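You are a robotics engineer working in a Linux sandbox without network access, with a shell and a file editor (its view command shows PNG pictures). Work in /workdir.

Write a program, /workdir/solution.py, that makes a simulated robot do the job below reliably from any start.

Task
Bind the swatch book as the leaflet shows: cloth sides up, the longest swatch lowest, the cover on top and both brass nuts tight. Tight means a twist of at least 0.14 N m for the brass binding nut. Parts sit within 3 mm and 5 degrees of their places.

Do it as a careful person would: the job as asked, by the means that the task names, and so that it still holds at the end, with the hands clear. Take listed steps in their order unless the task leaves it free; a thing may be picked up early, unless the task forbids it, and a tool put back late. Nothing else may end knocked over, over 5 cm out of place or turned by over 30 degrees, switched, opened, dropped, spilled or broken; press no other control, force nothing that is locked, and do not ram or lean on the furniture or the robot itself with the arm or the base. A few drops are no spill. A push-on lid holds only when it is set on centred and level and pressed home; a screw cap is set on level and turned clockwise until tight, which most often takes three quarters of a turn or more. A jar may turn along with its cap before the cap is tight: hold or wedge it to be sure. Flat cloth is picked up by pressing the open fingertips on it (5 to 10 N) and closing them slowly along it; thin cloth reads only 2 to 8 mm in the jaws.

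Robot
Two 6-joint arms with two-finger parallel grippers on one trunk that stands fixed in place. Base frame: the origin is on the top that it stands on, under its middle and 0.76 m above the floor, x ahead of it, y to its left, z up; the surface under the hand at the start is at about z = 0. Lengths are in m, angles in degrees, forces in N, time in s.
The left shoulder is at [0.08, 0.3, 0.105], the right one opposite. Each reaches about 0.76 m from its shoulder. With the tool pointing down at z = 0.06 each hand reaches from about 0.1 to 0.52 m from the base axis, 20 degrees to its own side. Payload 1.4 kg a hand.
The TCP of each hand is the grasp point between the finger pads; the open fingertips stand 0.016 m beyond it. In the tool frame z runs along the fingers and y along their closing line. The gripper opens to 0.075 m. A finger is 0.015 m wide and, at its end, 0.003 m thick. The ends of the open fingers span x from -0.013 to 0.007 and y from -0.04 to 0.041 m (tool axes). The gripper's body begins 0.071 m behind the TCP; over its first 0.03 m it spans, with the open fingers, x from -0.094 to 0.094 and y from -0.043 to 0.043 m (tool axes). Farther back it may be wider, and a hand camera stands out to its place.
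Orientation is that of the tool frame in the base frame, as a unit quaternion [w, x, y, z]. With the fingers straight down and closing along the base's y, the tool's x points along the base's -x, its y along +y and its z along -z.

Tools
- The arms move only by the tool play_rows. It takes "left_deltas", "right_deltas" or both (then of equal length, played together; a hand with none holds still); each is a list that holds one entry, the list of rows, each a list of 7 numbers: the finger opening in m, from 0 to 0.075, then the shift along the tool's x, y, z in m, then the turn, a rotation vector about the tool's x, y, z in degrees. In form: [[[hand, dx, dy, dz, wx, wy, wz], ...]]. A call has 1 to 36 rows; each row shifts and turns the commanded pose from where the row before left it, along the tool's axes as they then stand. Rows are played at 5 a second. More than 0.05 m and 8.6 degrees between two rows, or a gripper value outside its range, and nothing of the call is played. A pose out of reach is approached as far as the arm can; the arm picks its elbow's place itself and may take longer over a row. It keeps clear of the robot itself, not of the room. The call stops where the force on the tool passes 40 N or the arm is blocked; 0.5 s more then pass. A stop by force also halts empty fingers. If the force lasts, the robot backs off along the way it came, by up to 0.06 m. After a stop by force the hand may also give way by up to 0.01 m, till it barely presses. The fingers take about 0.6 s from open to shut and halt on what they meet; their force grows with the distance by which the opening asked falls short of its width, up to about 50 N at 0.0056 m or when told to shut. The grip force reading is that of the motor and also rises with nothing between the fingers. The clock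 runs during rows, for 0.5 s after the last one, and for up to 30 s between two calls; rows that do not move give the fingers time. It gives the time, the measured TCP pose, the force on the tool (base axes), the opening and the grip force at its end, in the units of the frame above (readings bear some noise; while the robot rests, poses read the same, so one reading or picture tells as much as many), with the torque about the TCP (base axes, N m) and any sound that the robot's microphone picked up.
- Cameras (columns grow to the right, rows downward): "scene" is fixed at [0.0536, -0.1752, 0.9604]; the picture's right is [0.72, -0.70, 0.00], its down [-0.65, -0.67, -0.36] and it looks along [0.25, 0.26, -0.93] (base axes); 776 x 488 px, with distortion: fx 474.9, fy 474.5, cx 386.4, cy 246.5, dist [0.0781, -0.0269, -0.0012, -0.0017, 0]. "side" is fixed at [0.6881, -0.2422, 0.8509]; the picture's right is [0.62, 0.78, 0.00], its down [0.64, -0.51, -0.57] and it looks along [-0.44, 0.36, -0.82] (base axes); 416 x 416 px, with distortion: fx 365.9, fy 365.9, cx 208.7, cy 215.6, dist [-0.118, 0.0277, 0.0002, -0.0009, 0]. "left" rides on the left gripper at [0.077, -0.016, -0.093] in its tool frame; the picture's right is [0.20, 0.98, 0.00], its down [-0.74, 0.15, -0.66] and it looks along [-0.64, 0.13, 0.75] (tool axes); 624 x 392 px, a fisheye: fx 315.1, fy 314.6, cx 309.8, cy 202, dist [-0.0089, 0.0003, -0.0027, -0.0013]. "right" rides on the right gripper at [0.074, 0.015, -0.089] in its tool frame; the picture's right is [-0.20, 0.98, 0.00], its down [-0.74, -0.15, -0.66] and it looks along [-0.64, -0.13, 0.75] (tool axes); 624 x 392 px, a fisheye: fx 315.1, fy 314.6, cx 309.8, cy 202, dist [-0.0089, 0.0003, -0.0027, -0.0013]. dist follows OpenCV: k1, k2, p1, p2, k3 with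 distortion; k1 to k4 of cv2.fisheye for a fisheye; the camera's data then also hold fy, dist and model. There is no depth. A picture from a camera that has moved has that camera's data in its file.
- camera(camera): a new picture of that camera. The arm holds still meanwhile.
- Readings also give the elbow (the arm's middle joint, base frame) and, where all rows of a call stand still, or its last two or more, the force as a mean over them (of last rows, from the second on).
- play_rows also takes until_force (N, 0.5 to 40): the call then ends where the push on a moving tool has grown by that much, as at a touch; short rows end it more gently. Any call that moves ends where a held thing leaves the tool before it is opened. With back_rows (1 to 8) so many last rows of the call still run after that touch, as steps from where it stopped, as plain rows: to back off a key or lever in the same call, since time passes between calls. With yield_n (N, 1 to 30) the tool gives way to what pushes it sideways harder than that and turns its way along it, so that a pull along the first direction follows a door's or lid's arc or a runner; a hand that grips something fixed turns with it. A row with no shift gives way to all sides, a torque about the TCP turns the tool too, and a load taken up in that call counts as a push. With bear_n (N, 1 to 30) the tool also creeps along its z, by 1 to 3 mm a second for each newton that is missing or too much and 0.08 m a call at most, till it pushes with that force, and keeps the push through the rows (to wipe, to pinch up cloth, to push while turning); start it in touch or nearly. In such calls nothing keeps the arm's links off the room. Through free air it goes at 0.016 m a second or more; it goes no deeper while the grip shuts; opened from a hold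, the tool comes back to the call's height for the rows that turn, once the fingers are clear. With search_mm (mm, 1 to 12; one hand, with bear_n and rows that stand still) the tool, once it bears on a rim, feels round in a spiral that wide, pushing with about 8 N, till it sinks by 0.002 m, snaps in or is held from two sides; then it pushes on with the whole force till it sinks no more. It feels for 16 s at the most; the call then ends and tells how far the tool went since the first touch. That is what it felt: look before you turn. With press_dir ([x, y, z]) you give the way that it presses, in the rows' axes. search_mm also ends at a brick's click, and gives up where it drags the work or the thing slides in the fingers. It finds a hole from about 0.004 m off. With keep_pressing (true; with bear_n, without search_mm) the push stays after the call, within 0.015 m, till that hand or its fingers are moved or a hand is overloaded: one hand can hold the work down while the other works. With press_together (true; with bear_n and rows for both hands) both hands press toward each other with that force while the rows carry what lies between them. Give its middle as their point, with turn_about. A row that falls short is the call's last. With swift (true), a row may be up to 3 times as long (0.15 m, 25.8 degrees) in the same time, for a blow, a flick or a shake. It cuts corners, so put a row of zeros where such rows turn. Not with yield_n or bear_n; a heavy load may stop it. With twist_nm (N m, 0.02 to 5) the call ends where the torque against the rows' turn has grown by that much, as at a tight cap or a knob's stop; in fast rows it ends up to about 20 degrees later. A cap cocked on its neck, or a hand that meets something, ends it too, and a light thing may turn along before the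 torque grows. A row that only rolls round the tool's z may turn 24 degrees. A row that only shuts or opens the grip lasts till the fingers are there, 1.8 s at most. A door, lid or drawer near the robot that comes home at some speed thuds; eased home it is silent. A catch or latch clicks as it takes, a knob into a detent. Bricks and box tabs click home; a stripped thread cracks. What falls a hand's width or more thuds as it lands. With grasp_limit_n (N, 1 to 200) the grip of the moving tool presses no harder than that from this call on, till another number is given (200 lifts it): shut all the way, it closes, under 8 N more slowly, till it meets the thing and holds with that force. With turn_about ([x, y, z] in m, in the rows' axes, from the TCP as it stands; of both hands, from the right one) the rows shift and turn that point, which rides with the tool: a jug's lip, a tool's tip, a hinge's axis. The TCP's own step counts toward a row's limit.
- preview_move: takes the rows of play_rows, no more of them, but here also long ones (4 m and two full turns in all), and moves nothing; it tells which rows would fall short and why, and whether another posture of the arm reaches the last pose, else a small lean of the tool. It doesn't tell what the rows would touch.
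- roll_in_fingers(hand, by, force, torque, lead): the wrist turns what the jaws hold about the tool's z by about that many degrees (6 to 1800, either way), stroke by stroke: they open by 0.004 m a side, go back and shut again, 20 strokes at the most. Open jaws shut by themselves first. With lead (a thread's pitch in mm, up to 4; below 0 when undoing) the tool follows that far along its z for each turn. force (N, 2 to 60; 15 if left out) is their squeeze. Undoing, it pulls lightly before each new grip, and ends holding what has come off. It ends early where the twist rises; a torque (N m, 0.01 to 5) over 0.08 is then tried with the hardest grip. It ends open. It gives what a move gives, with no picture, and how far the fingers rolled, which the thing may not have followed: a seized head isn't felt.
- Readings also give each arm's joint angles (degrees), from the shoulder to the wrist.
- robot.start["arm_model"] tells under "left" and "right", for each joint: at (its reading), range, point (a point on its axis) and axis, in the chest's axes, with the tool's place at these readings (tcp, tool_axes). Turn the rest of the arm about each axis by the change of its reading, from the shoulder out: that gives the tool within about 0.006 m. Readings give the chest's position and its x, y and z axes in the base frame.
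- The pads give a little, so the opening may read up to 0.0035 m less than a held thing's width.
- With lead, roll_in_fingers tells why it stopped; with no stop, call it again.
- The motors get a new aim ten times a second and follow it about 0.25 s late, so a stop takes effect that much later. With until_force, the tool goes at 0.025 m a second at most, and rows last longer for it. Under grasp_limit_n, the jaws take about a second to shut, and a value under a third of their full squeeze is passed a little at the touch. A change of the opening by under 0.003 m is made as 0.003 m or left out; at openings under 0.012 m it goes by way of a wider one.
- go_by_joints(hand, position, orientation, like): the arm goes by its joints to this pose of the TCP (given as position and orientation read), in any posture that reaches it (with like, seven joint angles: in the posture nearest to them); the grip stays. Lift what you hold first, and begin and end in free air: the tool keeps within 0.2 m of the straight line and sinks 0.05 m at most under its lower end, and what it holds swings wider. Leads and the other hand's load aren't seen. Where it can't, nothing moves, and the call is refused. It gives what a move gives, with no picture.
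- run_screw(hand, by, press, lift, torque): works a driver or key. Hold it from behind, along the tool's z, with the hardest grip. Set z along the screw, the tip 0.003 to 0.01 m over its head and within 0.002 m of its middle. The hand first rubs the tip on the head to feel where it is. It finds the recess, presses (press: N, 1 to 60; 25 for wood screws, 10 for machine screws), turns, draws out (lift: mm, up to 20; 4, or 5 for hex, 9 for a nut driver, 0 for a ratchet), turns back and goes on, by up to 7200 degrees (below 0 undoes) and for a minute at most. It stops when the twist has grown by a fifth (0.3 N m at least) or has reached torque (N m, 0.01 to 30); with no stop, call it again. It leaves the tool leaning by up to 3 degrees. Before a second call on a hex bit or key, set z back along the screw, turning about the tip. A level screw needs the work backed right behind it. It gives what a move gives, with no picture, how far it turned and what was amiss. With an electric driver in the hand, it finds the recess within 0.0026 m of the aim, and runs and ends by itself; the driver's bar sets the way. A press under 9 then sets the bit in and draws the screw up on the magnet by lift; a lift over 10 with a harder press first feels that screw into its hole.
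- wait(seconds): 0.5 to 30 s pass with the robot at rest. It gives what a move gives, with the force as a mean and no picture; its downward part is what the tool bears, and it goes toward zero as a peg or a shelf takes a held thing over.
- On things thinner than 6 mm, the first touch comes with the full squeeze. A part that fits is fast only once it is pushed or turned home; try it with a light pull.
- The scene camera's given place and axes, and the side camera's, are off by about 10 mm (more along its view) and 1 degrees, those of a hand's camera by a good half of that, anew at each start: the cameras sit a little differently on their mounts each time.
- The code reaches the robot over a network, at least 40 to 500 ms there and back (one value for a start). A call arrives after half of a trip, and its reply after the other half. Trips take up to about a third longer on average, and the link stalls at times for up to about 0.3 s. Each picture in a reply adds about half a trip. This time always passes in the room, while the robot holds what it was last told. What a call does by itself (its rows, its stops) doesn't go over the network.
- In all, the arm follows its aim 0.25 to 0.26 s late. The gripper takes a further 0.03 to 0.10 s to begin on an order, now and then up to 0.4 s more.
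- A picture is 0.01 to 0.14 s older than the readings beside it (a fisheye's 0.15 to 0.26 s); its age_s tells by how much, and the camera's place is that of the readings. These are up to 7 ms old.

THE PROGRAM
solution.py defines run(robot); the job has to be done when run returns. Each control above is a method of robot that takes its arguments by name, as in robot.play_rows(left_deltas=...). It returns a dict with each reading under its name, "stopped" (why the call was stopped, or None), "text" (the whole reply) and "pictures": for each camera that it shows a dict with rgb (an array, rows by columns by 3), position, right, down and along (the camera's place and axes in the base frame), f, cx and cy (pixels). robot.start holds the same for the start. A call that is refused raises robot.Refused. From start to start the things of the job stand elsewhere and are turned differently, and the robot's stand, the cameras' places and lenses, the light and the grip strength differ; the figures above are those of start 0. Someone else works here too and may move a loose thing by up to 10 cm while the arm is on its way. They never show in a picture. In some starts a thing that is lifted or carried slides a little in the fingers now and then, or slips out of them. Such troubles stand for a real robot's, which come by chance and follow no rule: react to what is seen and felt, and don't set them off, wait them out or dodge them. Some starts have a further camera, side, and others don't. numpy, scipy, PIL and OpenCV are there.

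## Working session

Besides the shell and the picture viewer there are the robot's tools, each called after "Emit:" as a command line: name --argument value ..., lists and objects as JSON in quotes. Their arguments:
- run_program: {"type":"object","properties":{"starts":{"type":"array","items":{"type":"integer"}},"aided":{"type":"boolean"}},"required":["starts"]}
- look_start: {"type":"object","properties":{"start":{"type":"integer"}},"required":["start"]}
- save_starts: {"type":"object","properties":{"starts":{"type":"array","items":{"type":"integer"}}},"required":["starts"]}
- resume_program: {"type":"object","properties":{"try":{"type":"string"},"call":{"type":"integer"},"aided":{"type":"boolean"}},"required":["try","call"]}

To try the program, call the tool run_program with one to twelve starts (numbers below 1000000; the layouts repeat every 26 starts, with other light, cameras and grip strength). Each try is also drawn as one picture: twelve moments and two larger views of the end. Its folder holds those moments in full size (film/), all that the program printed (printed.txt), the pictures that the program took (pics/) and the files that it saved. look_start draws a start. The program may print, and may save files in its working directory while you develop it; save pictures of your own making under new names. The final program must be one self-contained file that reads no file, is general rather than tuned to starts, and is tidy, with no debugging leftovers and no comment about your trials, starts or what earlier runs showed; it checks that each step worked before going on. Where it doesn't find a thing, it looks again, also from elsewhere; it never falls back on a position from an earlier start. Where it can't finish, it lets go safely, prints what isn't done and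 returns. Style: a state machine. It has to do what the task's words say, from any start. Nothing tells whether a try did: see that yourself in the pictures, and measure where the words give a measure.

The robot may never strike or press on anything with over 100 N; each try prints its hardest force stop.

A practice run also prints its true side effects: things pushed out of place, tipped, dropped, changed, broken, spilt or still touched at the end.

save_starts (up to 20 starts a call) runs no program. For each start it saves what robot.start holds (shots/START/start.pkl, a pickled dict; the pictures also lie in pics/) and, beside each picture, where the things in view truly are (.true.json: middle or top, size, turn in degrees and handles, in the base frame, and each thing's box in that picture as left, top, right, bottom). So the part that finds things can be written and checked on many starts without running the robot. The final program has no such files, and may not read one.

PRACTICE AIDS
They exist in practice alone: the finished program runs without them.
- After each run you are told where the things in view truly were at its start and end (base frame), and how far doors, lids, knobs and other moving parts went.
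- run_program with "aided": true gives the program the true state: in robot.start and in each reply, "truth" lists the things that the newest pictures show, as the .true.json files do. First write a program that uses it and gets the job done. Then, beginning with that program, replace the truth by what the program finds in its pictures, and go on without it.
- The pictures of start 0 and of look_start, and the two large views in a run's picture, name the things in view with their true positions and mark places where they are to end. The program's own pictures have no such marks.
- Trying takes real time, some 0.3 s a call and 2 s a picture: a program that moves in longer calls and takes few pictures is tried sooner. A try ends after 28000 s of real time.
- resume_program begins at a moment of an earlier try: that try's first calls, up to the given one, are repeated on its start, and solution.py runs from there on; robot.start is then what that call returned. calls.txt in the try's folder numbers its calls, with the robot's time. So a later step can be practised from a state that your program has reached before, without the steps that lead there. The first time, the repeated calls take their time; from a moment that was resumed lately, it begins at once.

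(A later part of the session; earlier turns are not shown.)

Emit:
run_program --starts '[156,157,158,159,163,166,167,170,172,173,175,177]'

```text
start 156: the program ran to its end; ended at 892 s after 441 calls; force stops 0; side effects: none; picture: runs/028_start156/film.png
truly, at the start (base frame, m): blue canvas swatch middle [0.349, -0.154, 0.015], turned -84.0 degrees; beige canvas swatch middle [0.205, 0.372, 0.015], turned -112.0 degrees; green canvas swatch middle [0.442, 0.278, 0.015], turned -112.0 degrees; yellow canvas swatch middle [0.18, -0.172, 0.015], turned -84.0 degrees; red canvas swatch middle [0.284, 0.341, 0.015], turned -112.0 degrees; grey canvas swatch middle [0.433, -0.145, 0.015], turned -84.0 degrees; teal canvas swatch middle [0.264, -0.163, 0.015], turned -84.0 degrees; orange canvas swatch middle [0.363, 0.31, 0.015], turned -112.0 degrees; swatch book cover middle [0.443, 0.063, 0.015], turned -102.0 degrees; brass binding nut middle [0.37, 0.063, 0.007], turned -168.0 degrees; brass binding nut middle [0.2, 0.138, 0.007], turned -106.0 degrees; swatch rest middle [0.323, 0.325, 0.007], turned -112.0 degrees; rain hood middle [0.36, -0.4, 0.016], turned 0.0 degrees; swatch rest middle [0.306, -0.158, 0.007], turned -84.0 degrees; cracked louver middle [0.23, -0.41, 0.017], turned 0.0 degrees; knurled hood nut middle [0.5, -0.49, 0.012], turned 0.0 degrees
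truly, at the end (base frame, m): blue canvas swatch middle [0.281, 0.062, 0.013], turned -88.0 degrees; beige canvas swatch middle [0.28, 0.067, 0.017], turned -89.0 degrees; green canvas swatch middle [0.279, 0.072, 0.021], turned -90.0 degrees; yellow canvas swatch middle [0.279, 0.078, 0.025], turned -89.0 degrees; red canvas swatch middle [0.28, 0.083, 0.029], turned -89.0 degrees; grey canvas swatch middle [0.279, 0.089, 0.033], turned -89.0 degrees; teal canvas swatch middle [0.28, 0.095, 0.037], turned -89.0 degrees; orange canvas swatch middle [0.279, 0.1, 0.041], turned -88.0 degrees; swatch book cover middle [0.279, 0.105, 0.045], turned -89.0 degrees; brass binding nut middle [0.28, 0.088, 0.054], turned -109.0 degrees; brass binding nut middle [0.279, 0.136, 0.054], turned 84.0 degrees; cracked louver middle [0.23, -0.41, 0.017], turned 0.0 degrees; scrap tray middle [0.215, -0.56, 0.014], turned 0.0 degrees; cover pole middle [0.38, -0.55, 0.099], turned 0.0 degrees; rain hood middle [0.36, -0.4, 0.016], turned 0.0 degrees; swatch rest middle [0.323, 0.325, 0.007], turned -112.0 degrees
Setback with the cover: it is not where it was seen
The book is bound.

start 157: the program ran to its end; ended at 692 s after 380 calls; force stops 0; side effects: none; picture: runs/028_start157/film.png
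truly, at the start (base frame, m): blue canvas swatch middle [0.323, -0.097, 0.015], turned -74.0 degrees; beige canvas swatch middle [0.229, 0.398, 0.015], turned -89.0 degrees; green canvas swatch middle [0.484, 0.403, 0.015], turned -89.0 degrees; yellow canvas swatch middle [0.16, -0.145, 0.015], turned -74.0 degrees; red canvas swatch middle [0.314, 0.4, 0.015], turned -89.0 degrees; grey canvas swatch middle [0.404, -0.074, 0.015], turned -74.0 degrees; teal canvas swatch middle [0.241, -0.121, 0.015], turned -74.0 degrees; orange canvas swatch middle [0.399, 0.401, 0.015], turned -89.0 degrees; swatch book cover middle [0.437, 0.179, 0.015], turned -91.0 degrees; brass binding nut middle [0.17, 0.215, 0.007], turned -154.0 degrees; brass binding nut middle [0.361, 0.279, 0.007], turned -11.0 degrees; rain hood middle [0.36, -0.3, 0.016], turned 0.0 degrees; swatch rest middle [0.356, 0.401, 0.007], turned -89.0 degrees; swatch rest middle [0.437, 0.179, 0.007], turned -91.0 degrees; cover pole middle [0.38, -0.45, 0.099], turned 0.0 degrees; knurled hood nut middle [0.5, -0.39, 0.012], turned 0.0 degrees
truly, at the end (base frame, m): blue canvas swatch middle [0.28, 0.163, 0.013], turned -90.0 degrees; beige canvas swatch middle [0.279, 0.168, 0.017], turned -90.0 degrees; green canvas swatch middle [0.28, 0.173, 0.021], turned -90.0 degrees; yellow canvas swatch middle [0.28, 0.178, 0.025], turned -90.0 degrees; red canvas swatch middle [0.281, 0.183, 0.029], turned -88.0 degrees; grey canvas swatch middle [0.28, 0.188, 0.033], turned -90.0 degrees; teal canvas swatch middle [0.28, 0.194, 0.037], turned -89.0 degrees; orange canvas swatch middle [0.279, 0.2, 0.041], turned -90.0 degrees; swatch book cover middle [0.279, 0.206, 0.045], turned -89.0 degrees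; brass binding nut middle [0.28, 0.236, 0.054], turned 13.0 degrees; brass binding nut middle [0.28, 0.188, 0.054], turned 96.0 degrees; scrap tray middle [0.215, -0.46, 0.014], turned 0.0 degrees; cracked louver middle [0.23, -0.31, 0.017], turned 0.0 degrees; cover pole middle [0.38, -0.45, 0.099], turned 0.0 degrees; swatch rest middle [0.356, 0.401, 0.007], turned -89.0 degrees; rain hood middle [0.36, -0.3, 0.016], turned 0.0 degrees
The book is bound.

start 158: the program ran to its end; ended at 683 s after 371 calls; force stops 0; side effects: none; picture: runs/028_start158/film.png
truly, at the start (base frame, m): blue canvas swatch middle [0.314, -0.108, 0.015], turned -87.0 degrees; beige canvas swatch middle [0.172, 0.369, 0.015], turned -89.0 degrees; green canvas swatch middle [0.427, 0.373, 0.015], turned -89.0 degrees; yellow canvas swatch middle [0.144, -0.115, 0.015], turned -87.0 degrees; red canvas swatch middle [0.257, 0.37, 0.015], turned -89.0 degrees; grey canvas swatch middle [0.399, -0.104, 0.015], turned -87.0 degrees; teal canvas swatch middle [0.229, -0.112, 0.015], turned -87.0 degrees; orange canvas swatch middle [0.342, 0.371, 0.015], turned -89.0 degrees; swatch book cover middle [0.436, 0.123, 0.015], turned -106.0 degrees; brass binding nut middle [0.441, -0.012, 0.007], turned 2.0 degrees; brass binding nut middle [0.415, 0.205, 0.007], turned -3.0 degrees; rain hood middle [0.36, -0.3, 0.016], turned 0.0 degrees; swatch rest middle [0.299, 0.371, 0.007], turned -89.0 degrees; cover pole middle [0.38, -0.45, 0.099], turned 0.0 degrees; knurled hood nut middle [0.5, -0.39, 0.012], turned 0.0 degrees; cracked louver middle [0.23, -0.31, 0.017], turned 0.0 degrees
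truly, at the end (base frame, m): blue canvas swatch middle [0.279, 0.161, 0.013], turned -90.0 degrees; beige canvas swatch middle [0.28, 0.167, 0.017], turned -89.0 degrees; green canvas swatch middle [0.279, 0.173, 0.021], turned -90.0 degrees; yellow canvas swatch middle [0.28, 0.179, 0.025], turned -90.0 degrees; red canvas swatch middle [0.279, 0.184, 0.029], turned -90.0 degrees; grey canvas swatch middle [0.279, 0.189, 0.033], turned -90.0 degrees; teal canvas swatch middle [0.279, 0.194, 0.037], turned -90.0 degrees; orange canvas swatch middle [0.279, 0.2, 0.041], turned -90.0 degrees; swatch book cover middle [0.279, 0.205, 0.045], turned -90.0 degrees; brass binding nut middle [0.28, 0.188, 0.054], turned -8.0 degrees; brass binding nut middle [0.279, 0.236, 0.054], turned -18.0 degrees; scrap tray middle [0.215, -0.46, 0.014], turned 0.0 degrees; cracked louver middle [0.23, -0.31, 0.017], turned 0.0 degrees; swatch rest middle [0.299, 0.371, 0.007], turned -89.0 degrees; cover pole middle [0.38, -0.45, 0.099], turned 0.0 degrees; rain hood middle [0.36, -0.3, 0.016], turned 0.0 degrees
The book is bound.

start 159: the program ran to its end; ended at 745 s after 425 calls; force stops 0; side effects: none; picture: runs/028_start159/film.png
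truly, at the start (base frame, m): blue canvas swatch middle [0.363, -0.087, 0.015], turned -83.0 degrees; beige canvas swatch middle [0.16, 0.461, 0.015], turned -106.0 degrees; green canvas swatch middle [0.405, 0.392, 0.015], turned -106.0 degrees; yellow canvas swatch middle [0.194, -0.109, 0.015], turned -83.0 degrees; red canvas swatch middle [0.242, 0.438, 0.015], turned -106.0 degrees; grey canvas swatch middle [0.447, -0.076, 0.015], turned -83.0 degrees; teal canvas swatch middle [0.279, -0.098, 0.015], turned -83.0 degrees; orange canvas swatch middle [0.323, 0.415, 0.015], turned -106.0 degrees; swatch book cover middle [0.393, 0.087, 0.015], turned -102.0 degrees; brass binding nut middle [0.383, 0.191, 0.007], turned 160.0 degrees; brass binding nut middle [0.475, 0.279, 0.007], turned 2.0 degrees; rain hood middle [0.36, -0.3, 0.016], turned 0.0 degrees; cover pole middle [0.38, -0.45, 0.099], turned 0.0 degrees; knurled hood nut middle [0.5, -0.39, 0.012], turned 0.0 degrees; cracked louver middle [0.23, -0.31, 0.017], turned 0.0 degrees; swatch rest middle [0.282, 0.427, 0.007], turned -106.0 degrees
truly, at the end (base frame, m): blue canvas swatch middle [0.281, 0.163, 0.013], turned -89.0 degrees; beige canvas swatch middle [0.279, 0.168, 0.017], turned -90.0 degrees; green canvas swatch middle [0.279, 0.174, 0.021], turned -90.0 degrees; yellow canvas swatch middle [0.28, 0.179, 0.025], turned -90.0 degrees; red canvas swatch middle [0.279, 0.185, 0.029], turned -90.0 degrees; grey canvas swatch middle [0.279, 0.19, 0.033], turned -90.0 degrees; teal canvas swatch middle [0.279, 0.195, 0.037], turned -90.0 degrees; orange canvas swatch middle [0.279, 0.201, 0.041], turned -90.0 degrees; swatch book cover middle [0.279, 0.206, 0.045], turned -90.0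 degrees; brass binding nut middle [0.279, 0.236, 0.054], turned -150.0 degrees; brass binding nut middle [0.28, 0.188, 0.054], turned -27.0 degrees; scrap tray middle [0.215, -0.46, 0.014], turned 0.0 degrees; swatch rest middle [0.282, 0.427, 0.007], turned -106.0 degrees; cracked louver middle [0.23, -0.31, 0.017], turned 0.0 degrees; cover pole middle [0.38, -0.45, 0.099], turned 0.0 degrees; rain hood middle [0.36, -0.3, 0.016], turned 0.0 degrees
Setback with the first nut: it is no longer under the hand
Setback with the first nut: it is not where it was seen
The book is bound.

start 163: the program ran to its end; ended at 785 s after 398 calls; force stops 0; side effects: none; picture: runs/028_start163/film.png
truly, at the start (base frame, m): blue canvas swatch middle [0.338, -0.075, 0.015], turned -78.0 degrees; beige canvas swatch middle [0.163, 0.465, 0.015], turned -110.0 degrees; green canvas swatch middle [0.403, 0.378, 0.015], turned -110.0 degrees; yellow canvas swatch middle [0.171, -0.109, 0.015], turned -78.0 degrees; red canvas swatch middle [0.243, 0.436, 0.015], turned -110.0 degrees; grey canvas swatch middle [0.421, -0.058, 0.015], turned -78.0 degrees; teal canvas swatch middle [0.255, -0.092, 0.015], turned -78.0 degrees; orange canvas swatch middle [0.323, 0.407, 0.015], turned -110.0 degrees; swatch book cover middle [0.404, 0.22, 0.015], turned -118.0 degrees; brass binding nut middle [0.148, 0.183, 0.007], turned 33.0 degrees; brass binding nut middle [0.169, 0.059, 0.007], turned -137.0 degrees; rain hood middle [0.36, -0.3, 0.016], turned 0.0 degrees; swatch rest middle [0.404, 0.22, 0.007], turned -118.0 degrees; cover pole middle [0.38, -0.45, 0.099], turned 0.0 degrees; knurled hood nut middle [0.5, -0.39, 0.012], turned 0.0 degrees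; cracked louver middle [0.23, -0.31, 0.017], turned 0.0 degrees
truly, at the end (base frame, m): blue canvas swatch middle [0.28, 0.161, 0.013], turned -90.0 degrees; beige canvas swatch middle [0.28, 0.167, 0.017], turned -90.0 degrees; green canvas swatch middle [0.28, 0.172, 0.021], turned -90.0 degrees; yellow canvas swatch middle [0.28, 0.178, 0.025], turned -90.0 degrees; red canvas swatch middle [0.28, 0.183, 0.029], turned -90.0 degrees; grey canvas swatch middle [0.28, 0.188, 0.033], turned -90.0 degrees; teal canvas swatch middle [0.281, 0.194, 0.037], turned -90.0 degrees; orange canvas swatch middle [0.28, 0.2, 0.041], turned -90.0 degrees; swatch book cover middle [0.28, 0.206, 0.045], turned -90.0 degrees; brass binding nut middle [0.28, 0.236, 0.054], turned -146.0 degrees; brass binding nut middle [0.281, 0.188, 0.054], turned 18.0 degrees; scrap tray middle [0.215, -0.46, 0.014], turned 0.0 degrees; swatch rest middle [0.282, 0.421, 0.007], turned -110.0 degrees; cracked louver middle [0.23, -0.31, 0.017], turned 0.0 degrees; cover pole middle [0.38, -0.45, 0.099], turned 0.0 degrees; rain hood middle [0.36, -0.3, 0.016], turned 0.0 degrees
The book is bound.

start 166: the program ran to its end; ended at 762 s after 376 calls; force stops 0; side effects: none; picture: runs/028_start166/film.png
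truly, at the start (base frame, m): blue canvas swatch middle [0.268, -0.085, 0.015], turned -75.0 degrees; beige canvas swatch middle [0.226, 0.397, 0.015], turned -97.0 degrees; green canvas swatch middle [0.479, 0.366, 0.015], turned -97.0 degrees; yellow canvas swatch middle [0.103, -0.129, 0.015], turned -75.0 degrees; red canvas swatch middle [0.31, 0.386, 0.015], turned -97.0 degrees; grey canvas swatch middle [0.35, -0.064, 0.015], turned -75.0 degrees; teal canvas swatch middle [0.185, -0.107, 0.015], turned -75.0 degrees; orange canvas swatch middle [0.394, 0.376, 0.015], turned -97.0 degrees; swatch book cover middle [0.404, 0.183, 0.015], turned -85.0 degrees; brass binding nut middle [0.483, 0.199, 0.007], turned 106.0 degrees; brass binding nut middle [0.352, 0.061, 0.007], turned 39.0 degrees; rain hood middle [0.36, -0.3, 0.016], turned 0.0 degrees; swatch rest middle [0.352, 0.381, 0.007], turned -97.0 degrees; swatch rest middle [0.404, 0.183, 0.007], turned -85.0 degrees; cover pole middle [0.38, -0.45, 0.099], turned 0.0 degrees; knurled hood nut middle [0.5, -0.39, 0.012], turned 0.0 degrees
truly, at the end (base frame, m): blue canvas swatch middle [0.281, 0.161, 0.013], turned -89.0 degrees; beige canvas swatch middle [0.28, 0.167, 0.017], turned -90.0 degrees; green canvas swatch middle [0.28, 0.172, 0.021], turned -90.0 degrees; yellow canvas swatch middle [0.28, 0.178, 0.025], turned -89.0 degrees; red canvas swatch middle [0.28, 0.184, 0.029], turned -90.0 degrees; grey canvas swatch middle [0.28, 0.189, 0.033], turned -89.0 degrees; teal canvas swatch middle [0.279, 0.194, 0.037], turned -90.0 degrees; orange canvas swatch middle [0.28, 0.2, 0.041], turned -89.0 degrees; swatch book cover middle [0.279, 0.205, 0.045], turned -90.0 degrees;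 brass binding nut middle [0.28, 0.188, 0.054], turned 112.0 degrees; brass binding nut middle [0.28, 0.236, 0.054], turned 99.0 degrees; scrap tray middle [0.215, -0.46, 0.014], turned 0.0 degrees; cracked louver middle [0.23, -0.31, 0.017], turned 0.0 degrees; cover pole middle [0.38, -0.45, 0.099], turned 0.0 degrees; swatch rest middle [0.352, 0.381, 0.007], turned -97.0 degrees; rain hood middle [0.36, -0.3, 0.016], turned 0.0 degrees
The book is bound.

start 167: the program ran to its end; ended at 1011 s after 615 calls; force stops 0; side effects: none; picture: runs/028_start167/film.png
truly, at the start (base frame, m): blue canvas swatch middle [0.388, -0.115, 0.015], turned -87.0 degrees; beige canvas swatch middle [0.201, 0.34, 0.015], turned -86.0 degrees; green canvas swatch middle [0.455, 0.359, 0.015], turned -86.0 degrees; yellow canvas swatch middle [0.218, -0.124, 0.015], turned -87.0 degrees; red canvas swatch middle [0.286, 0.346, 0.015], turned -86.0 degrees; grey canvas swatch middle [0.473, -0.11, 0.015], turned -87.0 degrees; teal canvas swatch middle [0.303, -0.119, 0.015], turned -87.0 degrees; orange canvas swatch middle [0.37, 0.353, 0.015], turned -86.0 degrees; swatch book cover middle [0.385, 0.109, 0.015], turned -102.0 degrees; brass binding nut middle [0.325, -0.014, 0.007], turned 49.0 degrees; brass binding nut middle [0.37, 0.196, 0.007], turned 87.0 degrees; rain hood middle [0.36, -0.35, 0.016], turned 0.0 degrees; swatch rest middle [0.327, 0.35, 0.007], turned -86.0 degrees; knurled hood nut middle [0.5, -0.44, 0.012], turned 0.0 degrees; cracked louver middle [0.23, -0.36, 0.017], turned 0.0 degrees; cover pole middle [0.38, -0.5, 0.099], turned 0.0 degrees
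truly, at the end (base frame, m): blue canvas swatch middle [0.28, 0.113, 0.013], turned -90.0 degrees; beige canvas swatch middle [0.28, 0.117, 0.017], turned -90.0 degrees; green canvas swatch middle [0.28, 0.122, 0.021], turned -90.0 degrees; yellow canvas swatch middle [0.28, 0.128, 0.025], turned -89.0 degrees; red canvas swatch middle [0.28, 0.133, 0.029], turned -90.0 degrees; grey canvas swatch middle [0.28, 0.139, 0.033], turned -90.0 degrees; teal canvas swatch middle [0.279, 0.146, 0.037], turned -90.0 degrees; orange canvas swatch middle [0.28, 0.15, 0.041], turned -89.0 degrees; swatch book cover middle [0.279, 0.156, 0.045], turned -90.0 degrees; brass binding nut middle [0.279, 0.186, 0.054], turned 162.0 degrees; brass binding nut middle [0.28, 0.138, 0.054], turned 96.0 degrees; scrap tray middle [0.215, -0.51, 0.014], turned 0.0 degrees; cracked louver middle [0.23, -0.36, 0.017], turned 0.0 degrees; cover pole middle [0.38, -0.5, 0.099], turned 0.0 degrees; swatch rest middle [0.327, 0.35, 0.007], turned -86.0 degrees; rain hood middle [0.36, -0.35, 0.016], turned 0.0 degrees
Setback with the swatch of 175 mm: it has slid too far in the fingers
Setback with the swatch of 175 mm: the left arm was stopped: stopped in row 11 (left hand): the held thing left the tool; the commanded pose is now the measured one
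Setback with the swatch of 175 mm: it is not where it was seen
Setback with the swatch of 175 mm: it is not where it was seen
Setback with the swatch of 175 mm: it is not where it was seen
Setback with the cover: it is not in the fingers as it should be
The book is bound.

start 170: the program ran to its end; ended at 742 s after 371 calls; force stops 0; side effects: none; picture: runs/028_start170/film.png
truly, at the start (base frame, m): blue canvas swatch middle [0.292, -0.098, 0.015], turned -68.0 degrees; beige canvas swatch middle [0.19, 0.359, 0.015], turned -74.0 degrees; green canvas swatch middle [0.435, 0.43, 0.015], turned -74.0 degrees; yellow canvas swatch middle [0.135, -0.162, 0.015], turned -68.0 degrees; red canvas swatch middle [0.271, 0.383, 0.015], turned -74.0 degrees; grey canvas swatch middle [0.371, -0.066, 0.015], turned -68.0 degrees; teal canvas swatch middle [0.214, -0.13, 0.015], turned -68.0 degrees; orange canvas swatch middle [0.353, 0.406, 0.015], turned -74.0 degrees; swatch book cover middle [0.443, 0.186, 0.015], turned -88.0 degrees; brass binding nut middle [0.362, 0.148, 0.007], turned 95.0 degrees; brass binding nut middle [0.167, 0.215, 0.007], turned -18.0 degrees; rain hood middle [0.36, -0.3, 0.016], turned 0.0 degrees; swatch rest middle [0.443, 0.186, 0.007], turned -88.0 degrees; swatch rest middle [0.312, 0.395, 0.007], turned -74.0 degrees; cover pole middle [0.38, -0.45, 0.099], turned 0.0 degrees; knurled hood nut middle [0.5, -0.39, 0.012], turned 0.0 degrees
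truly, at the end (base frame, m): blue canvas swatch middle [0.28, 0.162, 0.013], turned -89.0 degrees; beige canvas swatch middle [0.279, 0.167, 0.017], turned -90.0 degrees; green canvas swatch middle [0.279, 0.172, 0.021], turned -90.0 degrees; yellow canvas swatch middle [0.279, 0.178, 0.025], turned -89.0 degrees; red canvas swatch middle [0.279, 0.183, 0.029], turned -90.0 degrees; grey canvas swatch middle [0.279, 0.189, 0.033], turned -90.0 degrees; teal canvas swatch middle [0.279, 0.195, 0.037], turned -89.0 degrees; orange canvas swatch middle [0.279, 0.2, 0.041], turned -89.0 degrees; swatch book cover middle [0.279, 0.205, 0.045], turned -89.0 degrees; brass binding nut middle [0.28, 0.188, 0.054], turned 127.0 degrees; brass binding nut middle [0.279, 0.236, 0.054], turned 153.0 degrees; scrap tray middle [0.215, -0.46, 0.014], turned 0.0 degrees; cracked louver middle [0.23, -0.31, 0.017], turned 0.0 degrees; cover pole middle [0.38, -0.45, 0.099], turned 0.0 degrees; swatch rest middle [0.312, 0.395, 0.007], turned -74.0 degrees; rain hood middle [0.36, -0.3, 0.016], turned 0.0 degrees
The book is bound.

start 172: the program ran to its end; ended at 796 s after 394 calls; force stops 0; side effects: none; picture: runs/028_start172/film.png
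truly, at the start (base frame, m): blue canvas swatch middle [0.31, -0.121, 0.015], turned -96.0 degrees; beige canvas swatch middle [0.194, 0.419, 0.015], turned -88.0 degrees; green canvas swatch middle [0.448, 0.43, 0.015], turned -88.0 degrees; yellow canvas swatch middle [0.142, -0.102, 0.015], turned -96.0 degrees; red canvas swatch middle [0.278, 0.423, 0.015], turned -88.0 degrees; grey canvas swatch middle [0.395, -0.13, 0.015], turned -96.0 degrees; teal canvas swatch middle [0.226, -0.111, 0.015], turned -96.0 degrees; orange canvas swatch middle [0.363, 0.426, 0.015], turned -88.0 degrees; swatch book cover middle [0.416, 0.153, 0.015], turned -98.0 degrees; brass binding nut middle [0.481, 0.295, 0.007], turned -115.0 degrees; brass binding nut middle [0.346, 0.328, 0.007], turned -157.0 degrees; rain hood middle [0.36, -0.3, 0.016], turned 0.0 degrees; cover pole middle [0.38, -0.45, 0.099], turned 0.0 degrees; knurled hood nut middle [0.5, -0.39, 0.012], turned 0.0 degrees; cracked louver middle [0.23, -0.31, 0.017], turned 0.0 degrees; swatch rest middle [0.268, -0.116, 0.007], turned -96.0 degrees
truly, at the end (base frame, m): blue canvas swatch middle [0.28, 0.163, 0.013], turned -89.0 degrees; beige canvas swatch middle [0.279, 0.167, 0.017], turned -90.0 degrees; green canvas swatch middle [0.279, 0.173, 0.021], turned -89.0 degrees; yellow canvas swatch middle [0.279, 0.179, 0.025], turned -89.0 degrees; red canvas swatch middle [0.279, 0.184, 0.029], turned -89.0 degrees; grey canvas swatch middle [0.279, 0.189, 0.033], turned -89.0 degrees; teal canvas swatch middle [0.279, 0.195, 0.037], turned -89.0 degrees; orange canvas swatch middle [0.279, 0.201, 0.041], turned -89.0 degrees; swatch book cover middle [0.279, 0.206, 0.045], turned -89.0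 degrees; brass binding nut middle [0.28, 0.188, 0.054], turned -144.0 degrees; brass binding nut middle [0.279, 0.236, 0.054], turned -168.0 degrees; scrap tray middle [0.215, -0.46, 0.014], turned 0.0 degrees; swatch rest middle [0.32, 0.424, 0.007], turned -88.0 degrees; cracked louver middle [0.23, -0.31, 0.017], turned 0.0 degrees; cover pole middle [0.38, -0.45, 0.099], turned 0.0 degrees; rain hood middle [0.36, -0.3, 0.016], turned 0.0 degrees
The book is bound.

start 173: the program ran to its end; ended at 842 s after 418 calls; force stops 0; side effects: none; picture: runs/028_start173/film.png
truly, at the start (base frame, m): blue canvas swatch middle [0.317, -0.096, 0.015], turned -83.0 degrees; beige canvas swatch middle [0.204, 0.402, 0.015], turned -107.0 degrees; green canvas swatch middle [0.448, 0.329, 0.015], turned -107.0 degrees; yellow canvas swatch middle [0.148, -0.118, 0.015], turned -83.0 degrees; red canvas swatch middle [0.286, 0.378, 0.015], turned -107.0 degrees; grey canvas swatch middle [0.401, -0.085, 0.015], turned -83.0 degrees; teal canvas swatch middle [0.232, -0.107, 0.015], turned -83.0 degrees; orange canvas swatch middle [0.367, 0.353, 0.015], turned -107.0 degrees; swatch book cover middle [0.418, 0.155, 0.015], turned -80.0 degrees; brass binding nut middle [0.384, 0.08, 0.007], turned -6.0 degrees; brass binding nut middle [0.201, 0.026, 0.007], turned -121.0 degrees; rain hood middle [0.36, -0.3, 0.016], turned 0.0 degrees; swatch rest middle [0.326, 0.366, 0.007], turned -107.0 degrees; cover pole middle [0.38, -0.45, 0.099], turned 0.0 degrees; knurled hood nut middle [0.5, -0.39, 0.012], turned 0.0 degrees; swatch rest middle [0.418, 0.155, 0.007], turned -80.0 degrees
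truly, at the end (base frame, m): blue canvas swatch middle [0.28, 0.162, 0.013], turned -89.0 degrees; beige canvas swatch middle [0.281, 0.167, 0.017], turned -88.0 degrees; green canvas swatch middle [0.281, 0.173, 0.021], turned -89.0 degrees; yellow canvas swatch middle [0.281, 0.178, 0.025], turned -88.0 degrees; red canvas swatch middle [0.279, 0.184, 0.029], turned -91.0 degrees; grey canvas swatch middle [0.28, 0.189, 0.033], turned -88.0 degrees; teal canvas swatch middle [0.279, 0.194, 0.037], turned -89.0 degrees; orange canvas swatch middle [0.28, 0.2, 0.041], turned -89.0 degrees; swatch book cover middle [0.279, 0.205, 0.045], turned -89.0 degrees; brass binding nut middle [0.28, 0.188, 0.054], turned 145.0 degrees; brass binding nut middle [0.279, 0.236, 0.054], turned 75.0 degrees; scrap tray middle [0.215, -0.46, 0.014], turned 0.0 degrees; cracked louver middle [0.23, -0.31, 0.017], turned 0.0 degrees; swatch rest middle [0.326, 0.366, 0.007], turned -107.0 degrees; cover pole middle [0.38, -0.45, 0.099], turned 0.0 degrees; rain hood middle [0.36, -0.3, 0.016], turned 0.0 degrees
Setback with the cover: it is not in the fingers as it should be
The book is bound.

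start 175: the program ran to its end; ended at 764 s after 395 calls; force stops 0; side effects: none; picture: runs/028_start175/film.png
truly, at the start (base frame, m): blue canvas swatch middle [0.295, -0.103, 0.015], turned -78.0 degrees; beige canvas swatch middle [0.218, 0.37, 0.015], turned -68.0 degrees; green canvas swatch middle [0.454, 0.466, 0.015], turned -68.0 degrees; yellow canvas swatch middle [0.129, -0.137, 0.015], turned -78.0 degrees; red canvas swatch middle [0.297, 0.402, 0.015], turned -68.0 degrees; grey canvas swatch middle [0.379, -0.086, 0.015], turned -78.0 degrees; teal canvas swatch middle [0.212, -0.12, 0.015], turned -78.0 degrees; orange canvas swatch middle [0.375, 0.434, 0.015], turned -68.0 degrees; swatch book cover middle [0.389, 0.176, 0.015], turned -99.0 degrees; brass binding nut middle [0.486, 0.16, 0.007], turned -177.0 degrees; brass binding nut middle [0.337, 0.015, 0.007], turned -176.0 degrees; rain hood middle [0.36, -0.3, 0.016], turned 0.0 degrees; swatch rest middle [0.389, 0.176, 0.007], turned -99.0 degrees; cover pole middle [0.38, -0.45, 0.099], turned 0.0 degrees; swatch rest middle [0.335, 0.418, 0.007], turned -68.0 degrees; knurled hood nut middle [0.5, -0.39, 0.012], turned 0.0 degrees
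truly, at the end (base frame, m): blue canvas swatch middle [0.281, 0.162, 0.013], turned -88.0 degrees; beige canvas swatch middle [0.281, 0.167, 0.017], turned -90.0 degrees; green canvas swatch middle [0.28, 0.172, 0.021], turned -90.0 degrees; yellow canvas swatch middle [0.28, 0.177, 0.025], turned -90.0 degrees; red canvas swatch middle [0.281, 0.183, 0.029], turned -89.0 degrees; grey canvas swatch middle [0.28, 0.189, 0.033], turned -90.0 degrees; teal canvas swatch middle [0.28, 0.194, 0.037], turned -90.0 degrees; orange canvas swatch middle [0.28, 0.2, 0.041], turned -89.0 degrees; swatch book cover middle [0.279, 0.205, 0.045], turned -90.0 degrees; brass binding nut middle [0.28, 0.188, 0.054], turned 155.0 degrees; brass binding nut middle [0.28, 0.236, 0.054], turned -2.0 degrees; scrap tray middle [0.215, -0.46, 0.014], turned 0.0 degrees; cracked louver middle [0.23, -0.31, 0.017], turned 0.0 degrees; swatch rest middle [0.335, 0.418, 0.007], turned -68.0 degrees; cover pole middle [0.38, -0.45, 0.099], turned 0.0 degrees; rain hood middle [0.36, -0.3, 0.016], turned 0.0 degrees
Setback with the first nut: it is no longer under the hand
The book is bound.

start 177: the program ran to its end; ended at 940 s after 482 calls; force stops 0; side effects: none; picture: runs/028_start177/film.png
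truly, at the start (base frame, m): blue canvas swatch middle [0.386, -0.177, 0.015], turned -78.0 degrees; beige canvas swatch middle [0.176, 0.284, 0.015], turned -76.0 degrees; green canvas swatch middle [0.423, 0.347, 0.015], turned -76.0 degrees; yellow canvas swatch middle [0.22, -0.212, 0.015], turned -78.0 degrees; red canvas swatch middle [0.259, 0.305, 0.015], turned -76.0 degrees; grey canvas swatch middle [0.469, -0.16, 0.015], turned -78.0 degrees; teal canvas swatch middle [0.303, -0.194, 0.015], turned -78.0 degrees; orange canvas swatch middle [0.341, 0.326, 0.015], turned -76.0 degrees; swatch book cover middle [0.421, 0.043, 0.015], turned -94.0 degrees; brass binding nut middle [0.333, 0.194, 0.007], turned -88.0 degrees; brass binding nut middle [0.177, 0.007, 0.007], turned 50.0 degrees; swatch rest middle [0.299, 0.315, 0.007], turned -76.0 degrees; rain hood middle [0.36, -0.4, 0.016], turned 0.0 degrees; swatch rest middle [0.344, -0.186, 0.007], turned -78.0 degrees; cracked louver middle [0.23, -0.41, 0.017], turned 0.0 degrees; knurled hood nut middle [0.5, -0.49, 0.012], turned 0.0 degrees
truly, at the end (base frame, m): blue canvas swatch middle [0.279, 0.062, 0.013], turned -91.0 degrees; beige canvas swatch middle [0.279, 0.068, 0.017], turned -90.0 degrees; green canvas swatch middle [0.28, 0.073, 0.021], turned -90.0 degrees; yellow canvas swatch middle [0.281, 0.079, 0.025], turned -88.0 degrees; red canvas swatch middle [0.28, 0.084, 0.029], turned -90.0 degrees; grey canvas swatch middle [0.28, 0.089, 0.033], turned -89.0 degrees; teal canvas swatch middle [0.28, 0.095, 0.037], turned -90.0 degrees; orange canvas swatch middle [0.279, 0.1, 0.041], turned -90.0 degrees; swatch book cover middle [0.28, 0.105, 0.045], turned -90.0 degrees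; brass binding nut middle [0.28, 0.136, 0.054], turned -94.0 degrees; brass binding nut middle [0.28, 0.088, 0.054], turned -173.0 degrees; cracked louver middle [0.23, -0.41, 0.017], turned 0.0 degrees; scrap tray middle [0.215, -0.56, 0.014], turned 0.0 degrees; swatch rest middle [0.299, 0.315, 0.007], turned -76.0 degrees; cover pole middle [0.38, -0.55, 0.099], turned 0.0 degrees; rain hood middle [0.36, -0.4, 0.016], turned 0.0 degrees
Setback with the cover: it is not in the fingers as it should be
The book is bound.
```

```bash
cd /workdir && for s in 156 157 158 159 163 166 167 170 172 173 175 177; do echo -n "$s: "; grep -B8 'DONE the .* nut' runs/028_start$s/log.txt | grep -E 'twist_nm|    nut ' | sed -E "s/.*twist_nm': ([0-9.]+).*stopped in row ([0-9]+).*/T\1 r\2/; s/ +nut (True|False) \(([^y]*) yaw.*/[\2]/" | tr '\n' ' '; echo; done; grep -h -i -E 'sound|crack|thud|click' runs/028_start*/log.txt | cut -c1-220 | head -20
```

```text
156: [0.6 0.2 -0.2] T0.22 r4 [0.3 -0.1 -1.7] [-0.8 0.1 0.5] T0.22 r4 [-0.0 -1.0 -0.0] 
157: [0.6 0.5 -0.1] T0.22 r4 [0.6 -0.9 -0.8] [-0.1 0.9 0.4] T0.22 r4 [0.1 0.9 0.2] 
158: [0.4 1.5 0.1] T0.22 r4 [0.3 0.6 0.0] [-0.5 0.2 0.7] T0.22 r4 [0.0 0.2 -0.0] 
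159: [-0.1 2.5 -0.3] T0.22 r5 [0.3 2.1 -0.7] [-0.5 0.2 0.6] T0.22 r4 [-0.0 -0.1 1.1] 
163: [0.4 0.4 0.2] T0.22 r4 [0.3 1.2 -1.4] [-0.5 0.1 0.4] T0.22 r5 [0.3 0.3 0.6] 
166: [-0.4 0.9 0.3] T0.22 r4 [0.1 0.2 -0.7] [-0.7 0.6 0.7] T0.22 r4 [0.2 0.5 -0.5] 
167: [1.0 1.5 -0.4] T0.22 r4 [0.5 0.4 -1.9] [-0.3 1.0 0.5] T0.22 r4 [0.1 0.1 0.1] 
170: [-0.4 1.3 0.4] T0.22 r4 [0.2 1.3 -0.2] [-0.6 -0.5 0.4] T0.22 r4 [-0.2 -0.9 -0.0] 
172: [-0.1 -0.2 0.5] T0.22 r4 [0.3 -1.7 0.4] [-0.3 0.7 0.6] T0.22 r4 [0.0 -0.3 -0.2] 
173: [0.9 1.6 -0.6] T0.22 r4 [0.4 0.8 -1.5] [-0.4 -0.5 0.5] T0.22 r4 [-0.0 -0.8 -0.4] 
175: [0.1 1.0 0.2] T0.22 r4 [-0.2 0.8 0.0] [-0.4 -0.2 0.5] T0.22 r4 [0.3 -0.0 0.3] 
177: [1.0 -0.7 -0.6] T0.22 r4 [0.5 -1.0 -2.0] [-0.5 -0.7 0.4] T0.22 r4 [-0.0 -1.0 -0.4] 
```

```bash
cd /workdir && awk '/approach \[0\]/{f=1} f{print} /DONE the swatch of 175/{exit}' runs/028_start167/log.txt | cut -c1-230 | head -120
```

```text
 118.3 #40 approach [0] right
    seen 140@(217,-93,19,-87) 173@(383,-63,15,-86)
    measure (386.7 -114.6 14.5 yaw -86.4 tilt 0.0 0.0) spine:18/18 near:43/50 far:47/50 hole 0:20/20 hole 1:16/20 end:14/14 
    plan right (383.6 -64.2 16.5 yaw -86.4 tilt 0.0 0.0) R 8  over 0
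 126.8 #43 grasp [0] right
    measure (385.6 -113.1 14.1 yaw -86.9 tilt 0.0 0.0) spine:17/18 near:41/44 far:35/48 hole 0:9/20 hole 1:16/20 end:0/0 
    settled [1.7 -0.2 1.4 | -0.1 -0.1 0.0] trim [ 0.08 -0.18  0.19  0.06 -0.02  0.13]
 137.2 #50 line_up [0] right
    held  [-3.7 0.0 0.3 | 0.2 -0.2 0.2] at [226.7 103.7 74.2 | -0.5 -0.8 3.1] spine:14/18 near:31/31 far:38/40 hole 0:15/20 hole 1:11/20 end:0/1 op 54.1 
    held  [-1.3 -0.0 -3.4 | -0.0 0.9 0.3] at [-25.8 -80.3 60.8 | -0.4 0.7 0.1] spine:18/18 near:27/31 far:39/41 hole 0:10/20 hole 1:10/20 end:0/0 op 54.1 
    book (278.9 165.0 0.0 yaw -90.2 tilt 0.0 0.0) back [-0.5 0.5 0.0 | 0.0 0.0 0.1] | post 0:21/24 post 1:27/32 
 144.0 #54 thread [0] right
  SETBACK it has slid too far in the fingers
 144.0 #54 recover [0] right
 145.4 #55 set_down [0] right
    held  [-1.7 -0.1 -3.4 | -0.1 0.7 0.3] at [-23.1 -81.2 71.7 | -0.5 0.5 -0.1] spine:16/18 near:28/31 far:30/40 hole 0:8/20 hole 1:13/20 end:0/0 op 54.1 
    held  [-0.8 0.0 -3.1 | -0.5 0.9 0.3] at [39.2 -129.6 62.7 | -0.6 0.2 -0.5] spine:16/18 near:28/31 far:35/41 hole 0:6/20 hole 1:10/20 end:0/0 op 54.1 
    seen 87@(385,119,17,-102) nan@(152,134,3,-90)
 156.7 #65 choose [0] right
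    plan left (150.1 130.5 4.0 yaw -90.2 tilt 0.0 0.0) S 0  over 0
 156.7 #66 approach [0] right
    seen 86@(383,117,18,-102) 174@(151,128,5,-90)
    measure (152.1 77.7 2.4 yaw -89.8 tilt 0.0 0.0) spine:16/18 near:48/50 far:41/50 hole 0:20/20 hole 1:18/20 end:13/14 
    plan left (151.9 128.2 4.4 yaw -89.8 tilt 0.0 0.0) S 0  over 0
 170.3 #70 grasp [0] left
    measure (151.1 77.1 2.2 yaw -89.5 tilt 0.0 0.0) spine:0/0 near:38/44 far:34/48 hole 0:4/4 hole 1:11/20 end:13/14 
    settled [0.4 0.4 -2.9 | 0.0 -0.0 -0.1] trim [ 0.06  0.14  0.57 -0.66  0.01  0.03]
 180.6 #77 line_up [0] left
    held  [0.3 0.3 -2.7 | -0.1 -0.2 -0.2] at [33.7 -130.8 67.1 | -0.6 -0.1 -0.0] spine:0/0 near:25/26 far:33/41 hole 0:9/10 hole 1:19/20 end:13/14 op 54.1 
    ! 79 play_rows {} stopped in row 11 (left hand): the held thing left the tool; the commanded pose is now the measured one
  SETBACK the left arm was stopped: stopped in row 11 (left hand): the held thing left the tool; the commanded pose is now the measured one
 184.6 #79 recover [0] left
    seen 86@(386,115,15,-102)
 186.7 #82 choose [0] left
    plan left (199.0 385.2 17.0 yaw -84.9 tilt 0.0 0.0) R 0 via stopover over 0
 186.7 #89 approach [0] left
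    seen 97@(369,369,15,-85) 163@(197,387,18,-85)
    seen 163@(196,386,18,-85)
  SETBACK it is not where it was seen
 199.4 #93 recover [0] left
    seen 
 202.0 #96 choose [0] left
    plan left (196.5 386.1 17.0 yaw -85.2 tilt 0.0 0.0) R 0 via stopover over 0
 202.0 #103 approach [0] left
    seen 163@(197,387,17,-85)
    seen 163@(197,387,17,-85) 131@(284,379,14,-85)
  SETBACK it is not where it was seen
 209.1 #107 recover [0] left
    seen 163@(197,386,18,-85) 130@(284,380,15,-85)
 211.8 #110 choose [0] left
    plan left (196.7 386.5 17.0 yaw -85.1 tilt 0.0 0.0) R 0 via stopover over 0
 211.8 #127 approach [0] left
    seen 163@(197,387,18,-85)
    seen 131@(284,379,15,-85) 163@(197,386,19,-85)
  SETBACK it is not where it was seen
 220.3 #131 recover [0] left
    seen 131@(283,379,16,-85)
 222.8 #134 choose [0] left
 222.8 #134 survey [0] left
    seen 144@(214,-92,19,-87) 110@(299,-102,19,-86) 119@(461,-82,24,-86) 0@(323,-17,11,0)
    seen 87@(385,117,17,-101)
    seen nan@(332,204,18,-89) 0@(374,194,6,0)
    seen 98@(371,368,14,-85) 164@(198,385,15,-85) 132@(284,377,14,-85) 153@(454,403,14,-85)
    seen 88@(562,238,8,147)
    seen 98@(371,366,14,-85) 131@(284,375,15,-85) 87@(404,344,4,-176)
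    seen nan@(330,199,15,-90) 0@(371,196,7,-0)
    seen 
    seen 
    seen 
    seen 
    seen 
 292.5 #158 choose [0] right
    plan left (330.2 199.2 17.0 yaw -89.6 tilt 0.0 0.0) S 0  over 0
 292.5 #159 approach [0] right
    seen 176@(329,200,16,-89) 86@(385,115,16,-102)
    measure (330.1 149.3 15.1 yaw -89.2 tilt -4.0 1.1) spine:16/18 near:50/50 far:43/50 hole 0:11/20 hole 1:5/20 end:12/14 
    plan left (329.2 199.8 16.1 yaw -89.2 tilt -4.0 1.1) S 0  over 0
 302.5 #162 grasp [0] left
    measure (329.8 148.3 15.1 yaw -88.9 tilt -4.2 0.8) spine:0/0 near:42/44 far:42/49 hole 0:6/10 hole 1:18/20 end:14/14 
    settled [-2.4 6.3 -4.8 | -1.8 -0.7 -0.1] trim [ 0.16  0.74  0.96  0.02 -0.42  0.13]
 313.3 #169 line_up [0] left
    held  [1.3 -0.5 -5.4 | -1.4 -1.5 0.8] at [-38.5 41.9 65.4 | 1.3 -1.3 1.2] spine:0/0 near:30/30 far:40/41 hole 0:11/12 hole 1:18/20 end:11/14 op 54.4 
    held  [1.1 -0.5 -5.0 | -2.2 -1.4 0.8] at [-17.7 36.5 64.5 | -2.3 0.9 0.1] spine:0/0 near:30/30 far:38/40 hole 0:11/11 hole 1:17/20 end:13/14 op 54.4 
    book (280.4 161.6 0.0 yaw -90.2 tilt 0.0 0.0) back [-1.2 -1.5 0.0 | 0.0 0.0 -0.0] | post 0:31/32 post 1:32/32 
 316.9 #173 thread [0] left
    held  [1.1 -0.5 -5.0 | -2.3 -1.4 0.8] at [-2.4 -2.9 48.9 | -1.0 0.4 0.2] spine:0/0 near:29/30 far:34/41 hole 0:8/11 hole 1:18/20 end:11/14 op 54.4 
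    book (280.4 161.6 0.0 yaw -90.2 tilt 0.0 0.0) back [-1.2 -1.5 0.0 | 0.0 0.0 -0.0] | post 0:0/0 post 1:0/0 
    settled [1.9 -0.9 1.2 | 0.3 0.2 -0.2] trim [ 0.12  0.52  0.35 -0.68 -0.07 -0.07]
    held  [0.9 -0.5 -5.0 | -2.3 -1.3 0.8] at [-1.6 -1.4 45.4 | -0.2 0.4 0.1] spine:0/0 near:30/30 far:34/40 hole 0:9/11 hole 1:18/20 end:10/14 op 54.4 
    held  [1.0 -0.5 -4.9 | -2.3 -1.3 0.8] at [-2.2 -0.8 44.8 | 0.4 0.3 0.3] spine:0/0 near:30/30 far:35/41 hole 0:11/11 hole 1:20/20 end:10/14 op 54.4 
    held  [1.0 -0.5 -5.0 | -2.3 -1.3 0.8] at [-1.2 -1.0 49.5 | -0.1 -0.1 0.1] spine:0/0 near:28/29 far:38/41 hole 0:11/11 hole 1:19/20 end:9/14 op 54.4 
    book (280.4 161.6 0.0 yaw -90.2 tilt 0.0 0.0) back [-1.2 -1.5 0.0 | 0.0 0.0 -0.0] | post 0:0/0 post 1:0/0 
    settled [0.4 -0.2 0.2 | 0.1 0.1 -0.1] trim [ 0.09  0.57  0.22 -0.78 -0.09 -0.06]
    held  [1.0 -0.5 -5.2 | -2.0 -1.3 0.8] at [0.5 0.3 40.3 | 0.6 -0.0 0.1] spine:0/0 near:29/30 far:37/41 hole 0:7/11 hole 1:19/20 end:11/14 op 54.4 
 339.6 #191 lay_down [0] left
 344.1 #194 inspect [0] left
    book (280.4 161.5 0.0 yaw -90.1 tilt 0.0 0.0) back [-1.4 -0.7 0.0 | 0.0 0.0 0.2] | post 0:30/32 post 1:27/32 
    flat True spine:18/18 near:42/50 far:46/50 hole 0:8/20 hole 1:15/20 end:9/14 [-1.0 -0.5 0.2 | 0.0 0.1 -0.2] 
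    DONE the swatch of 175 mm
```

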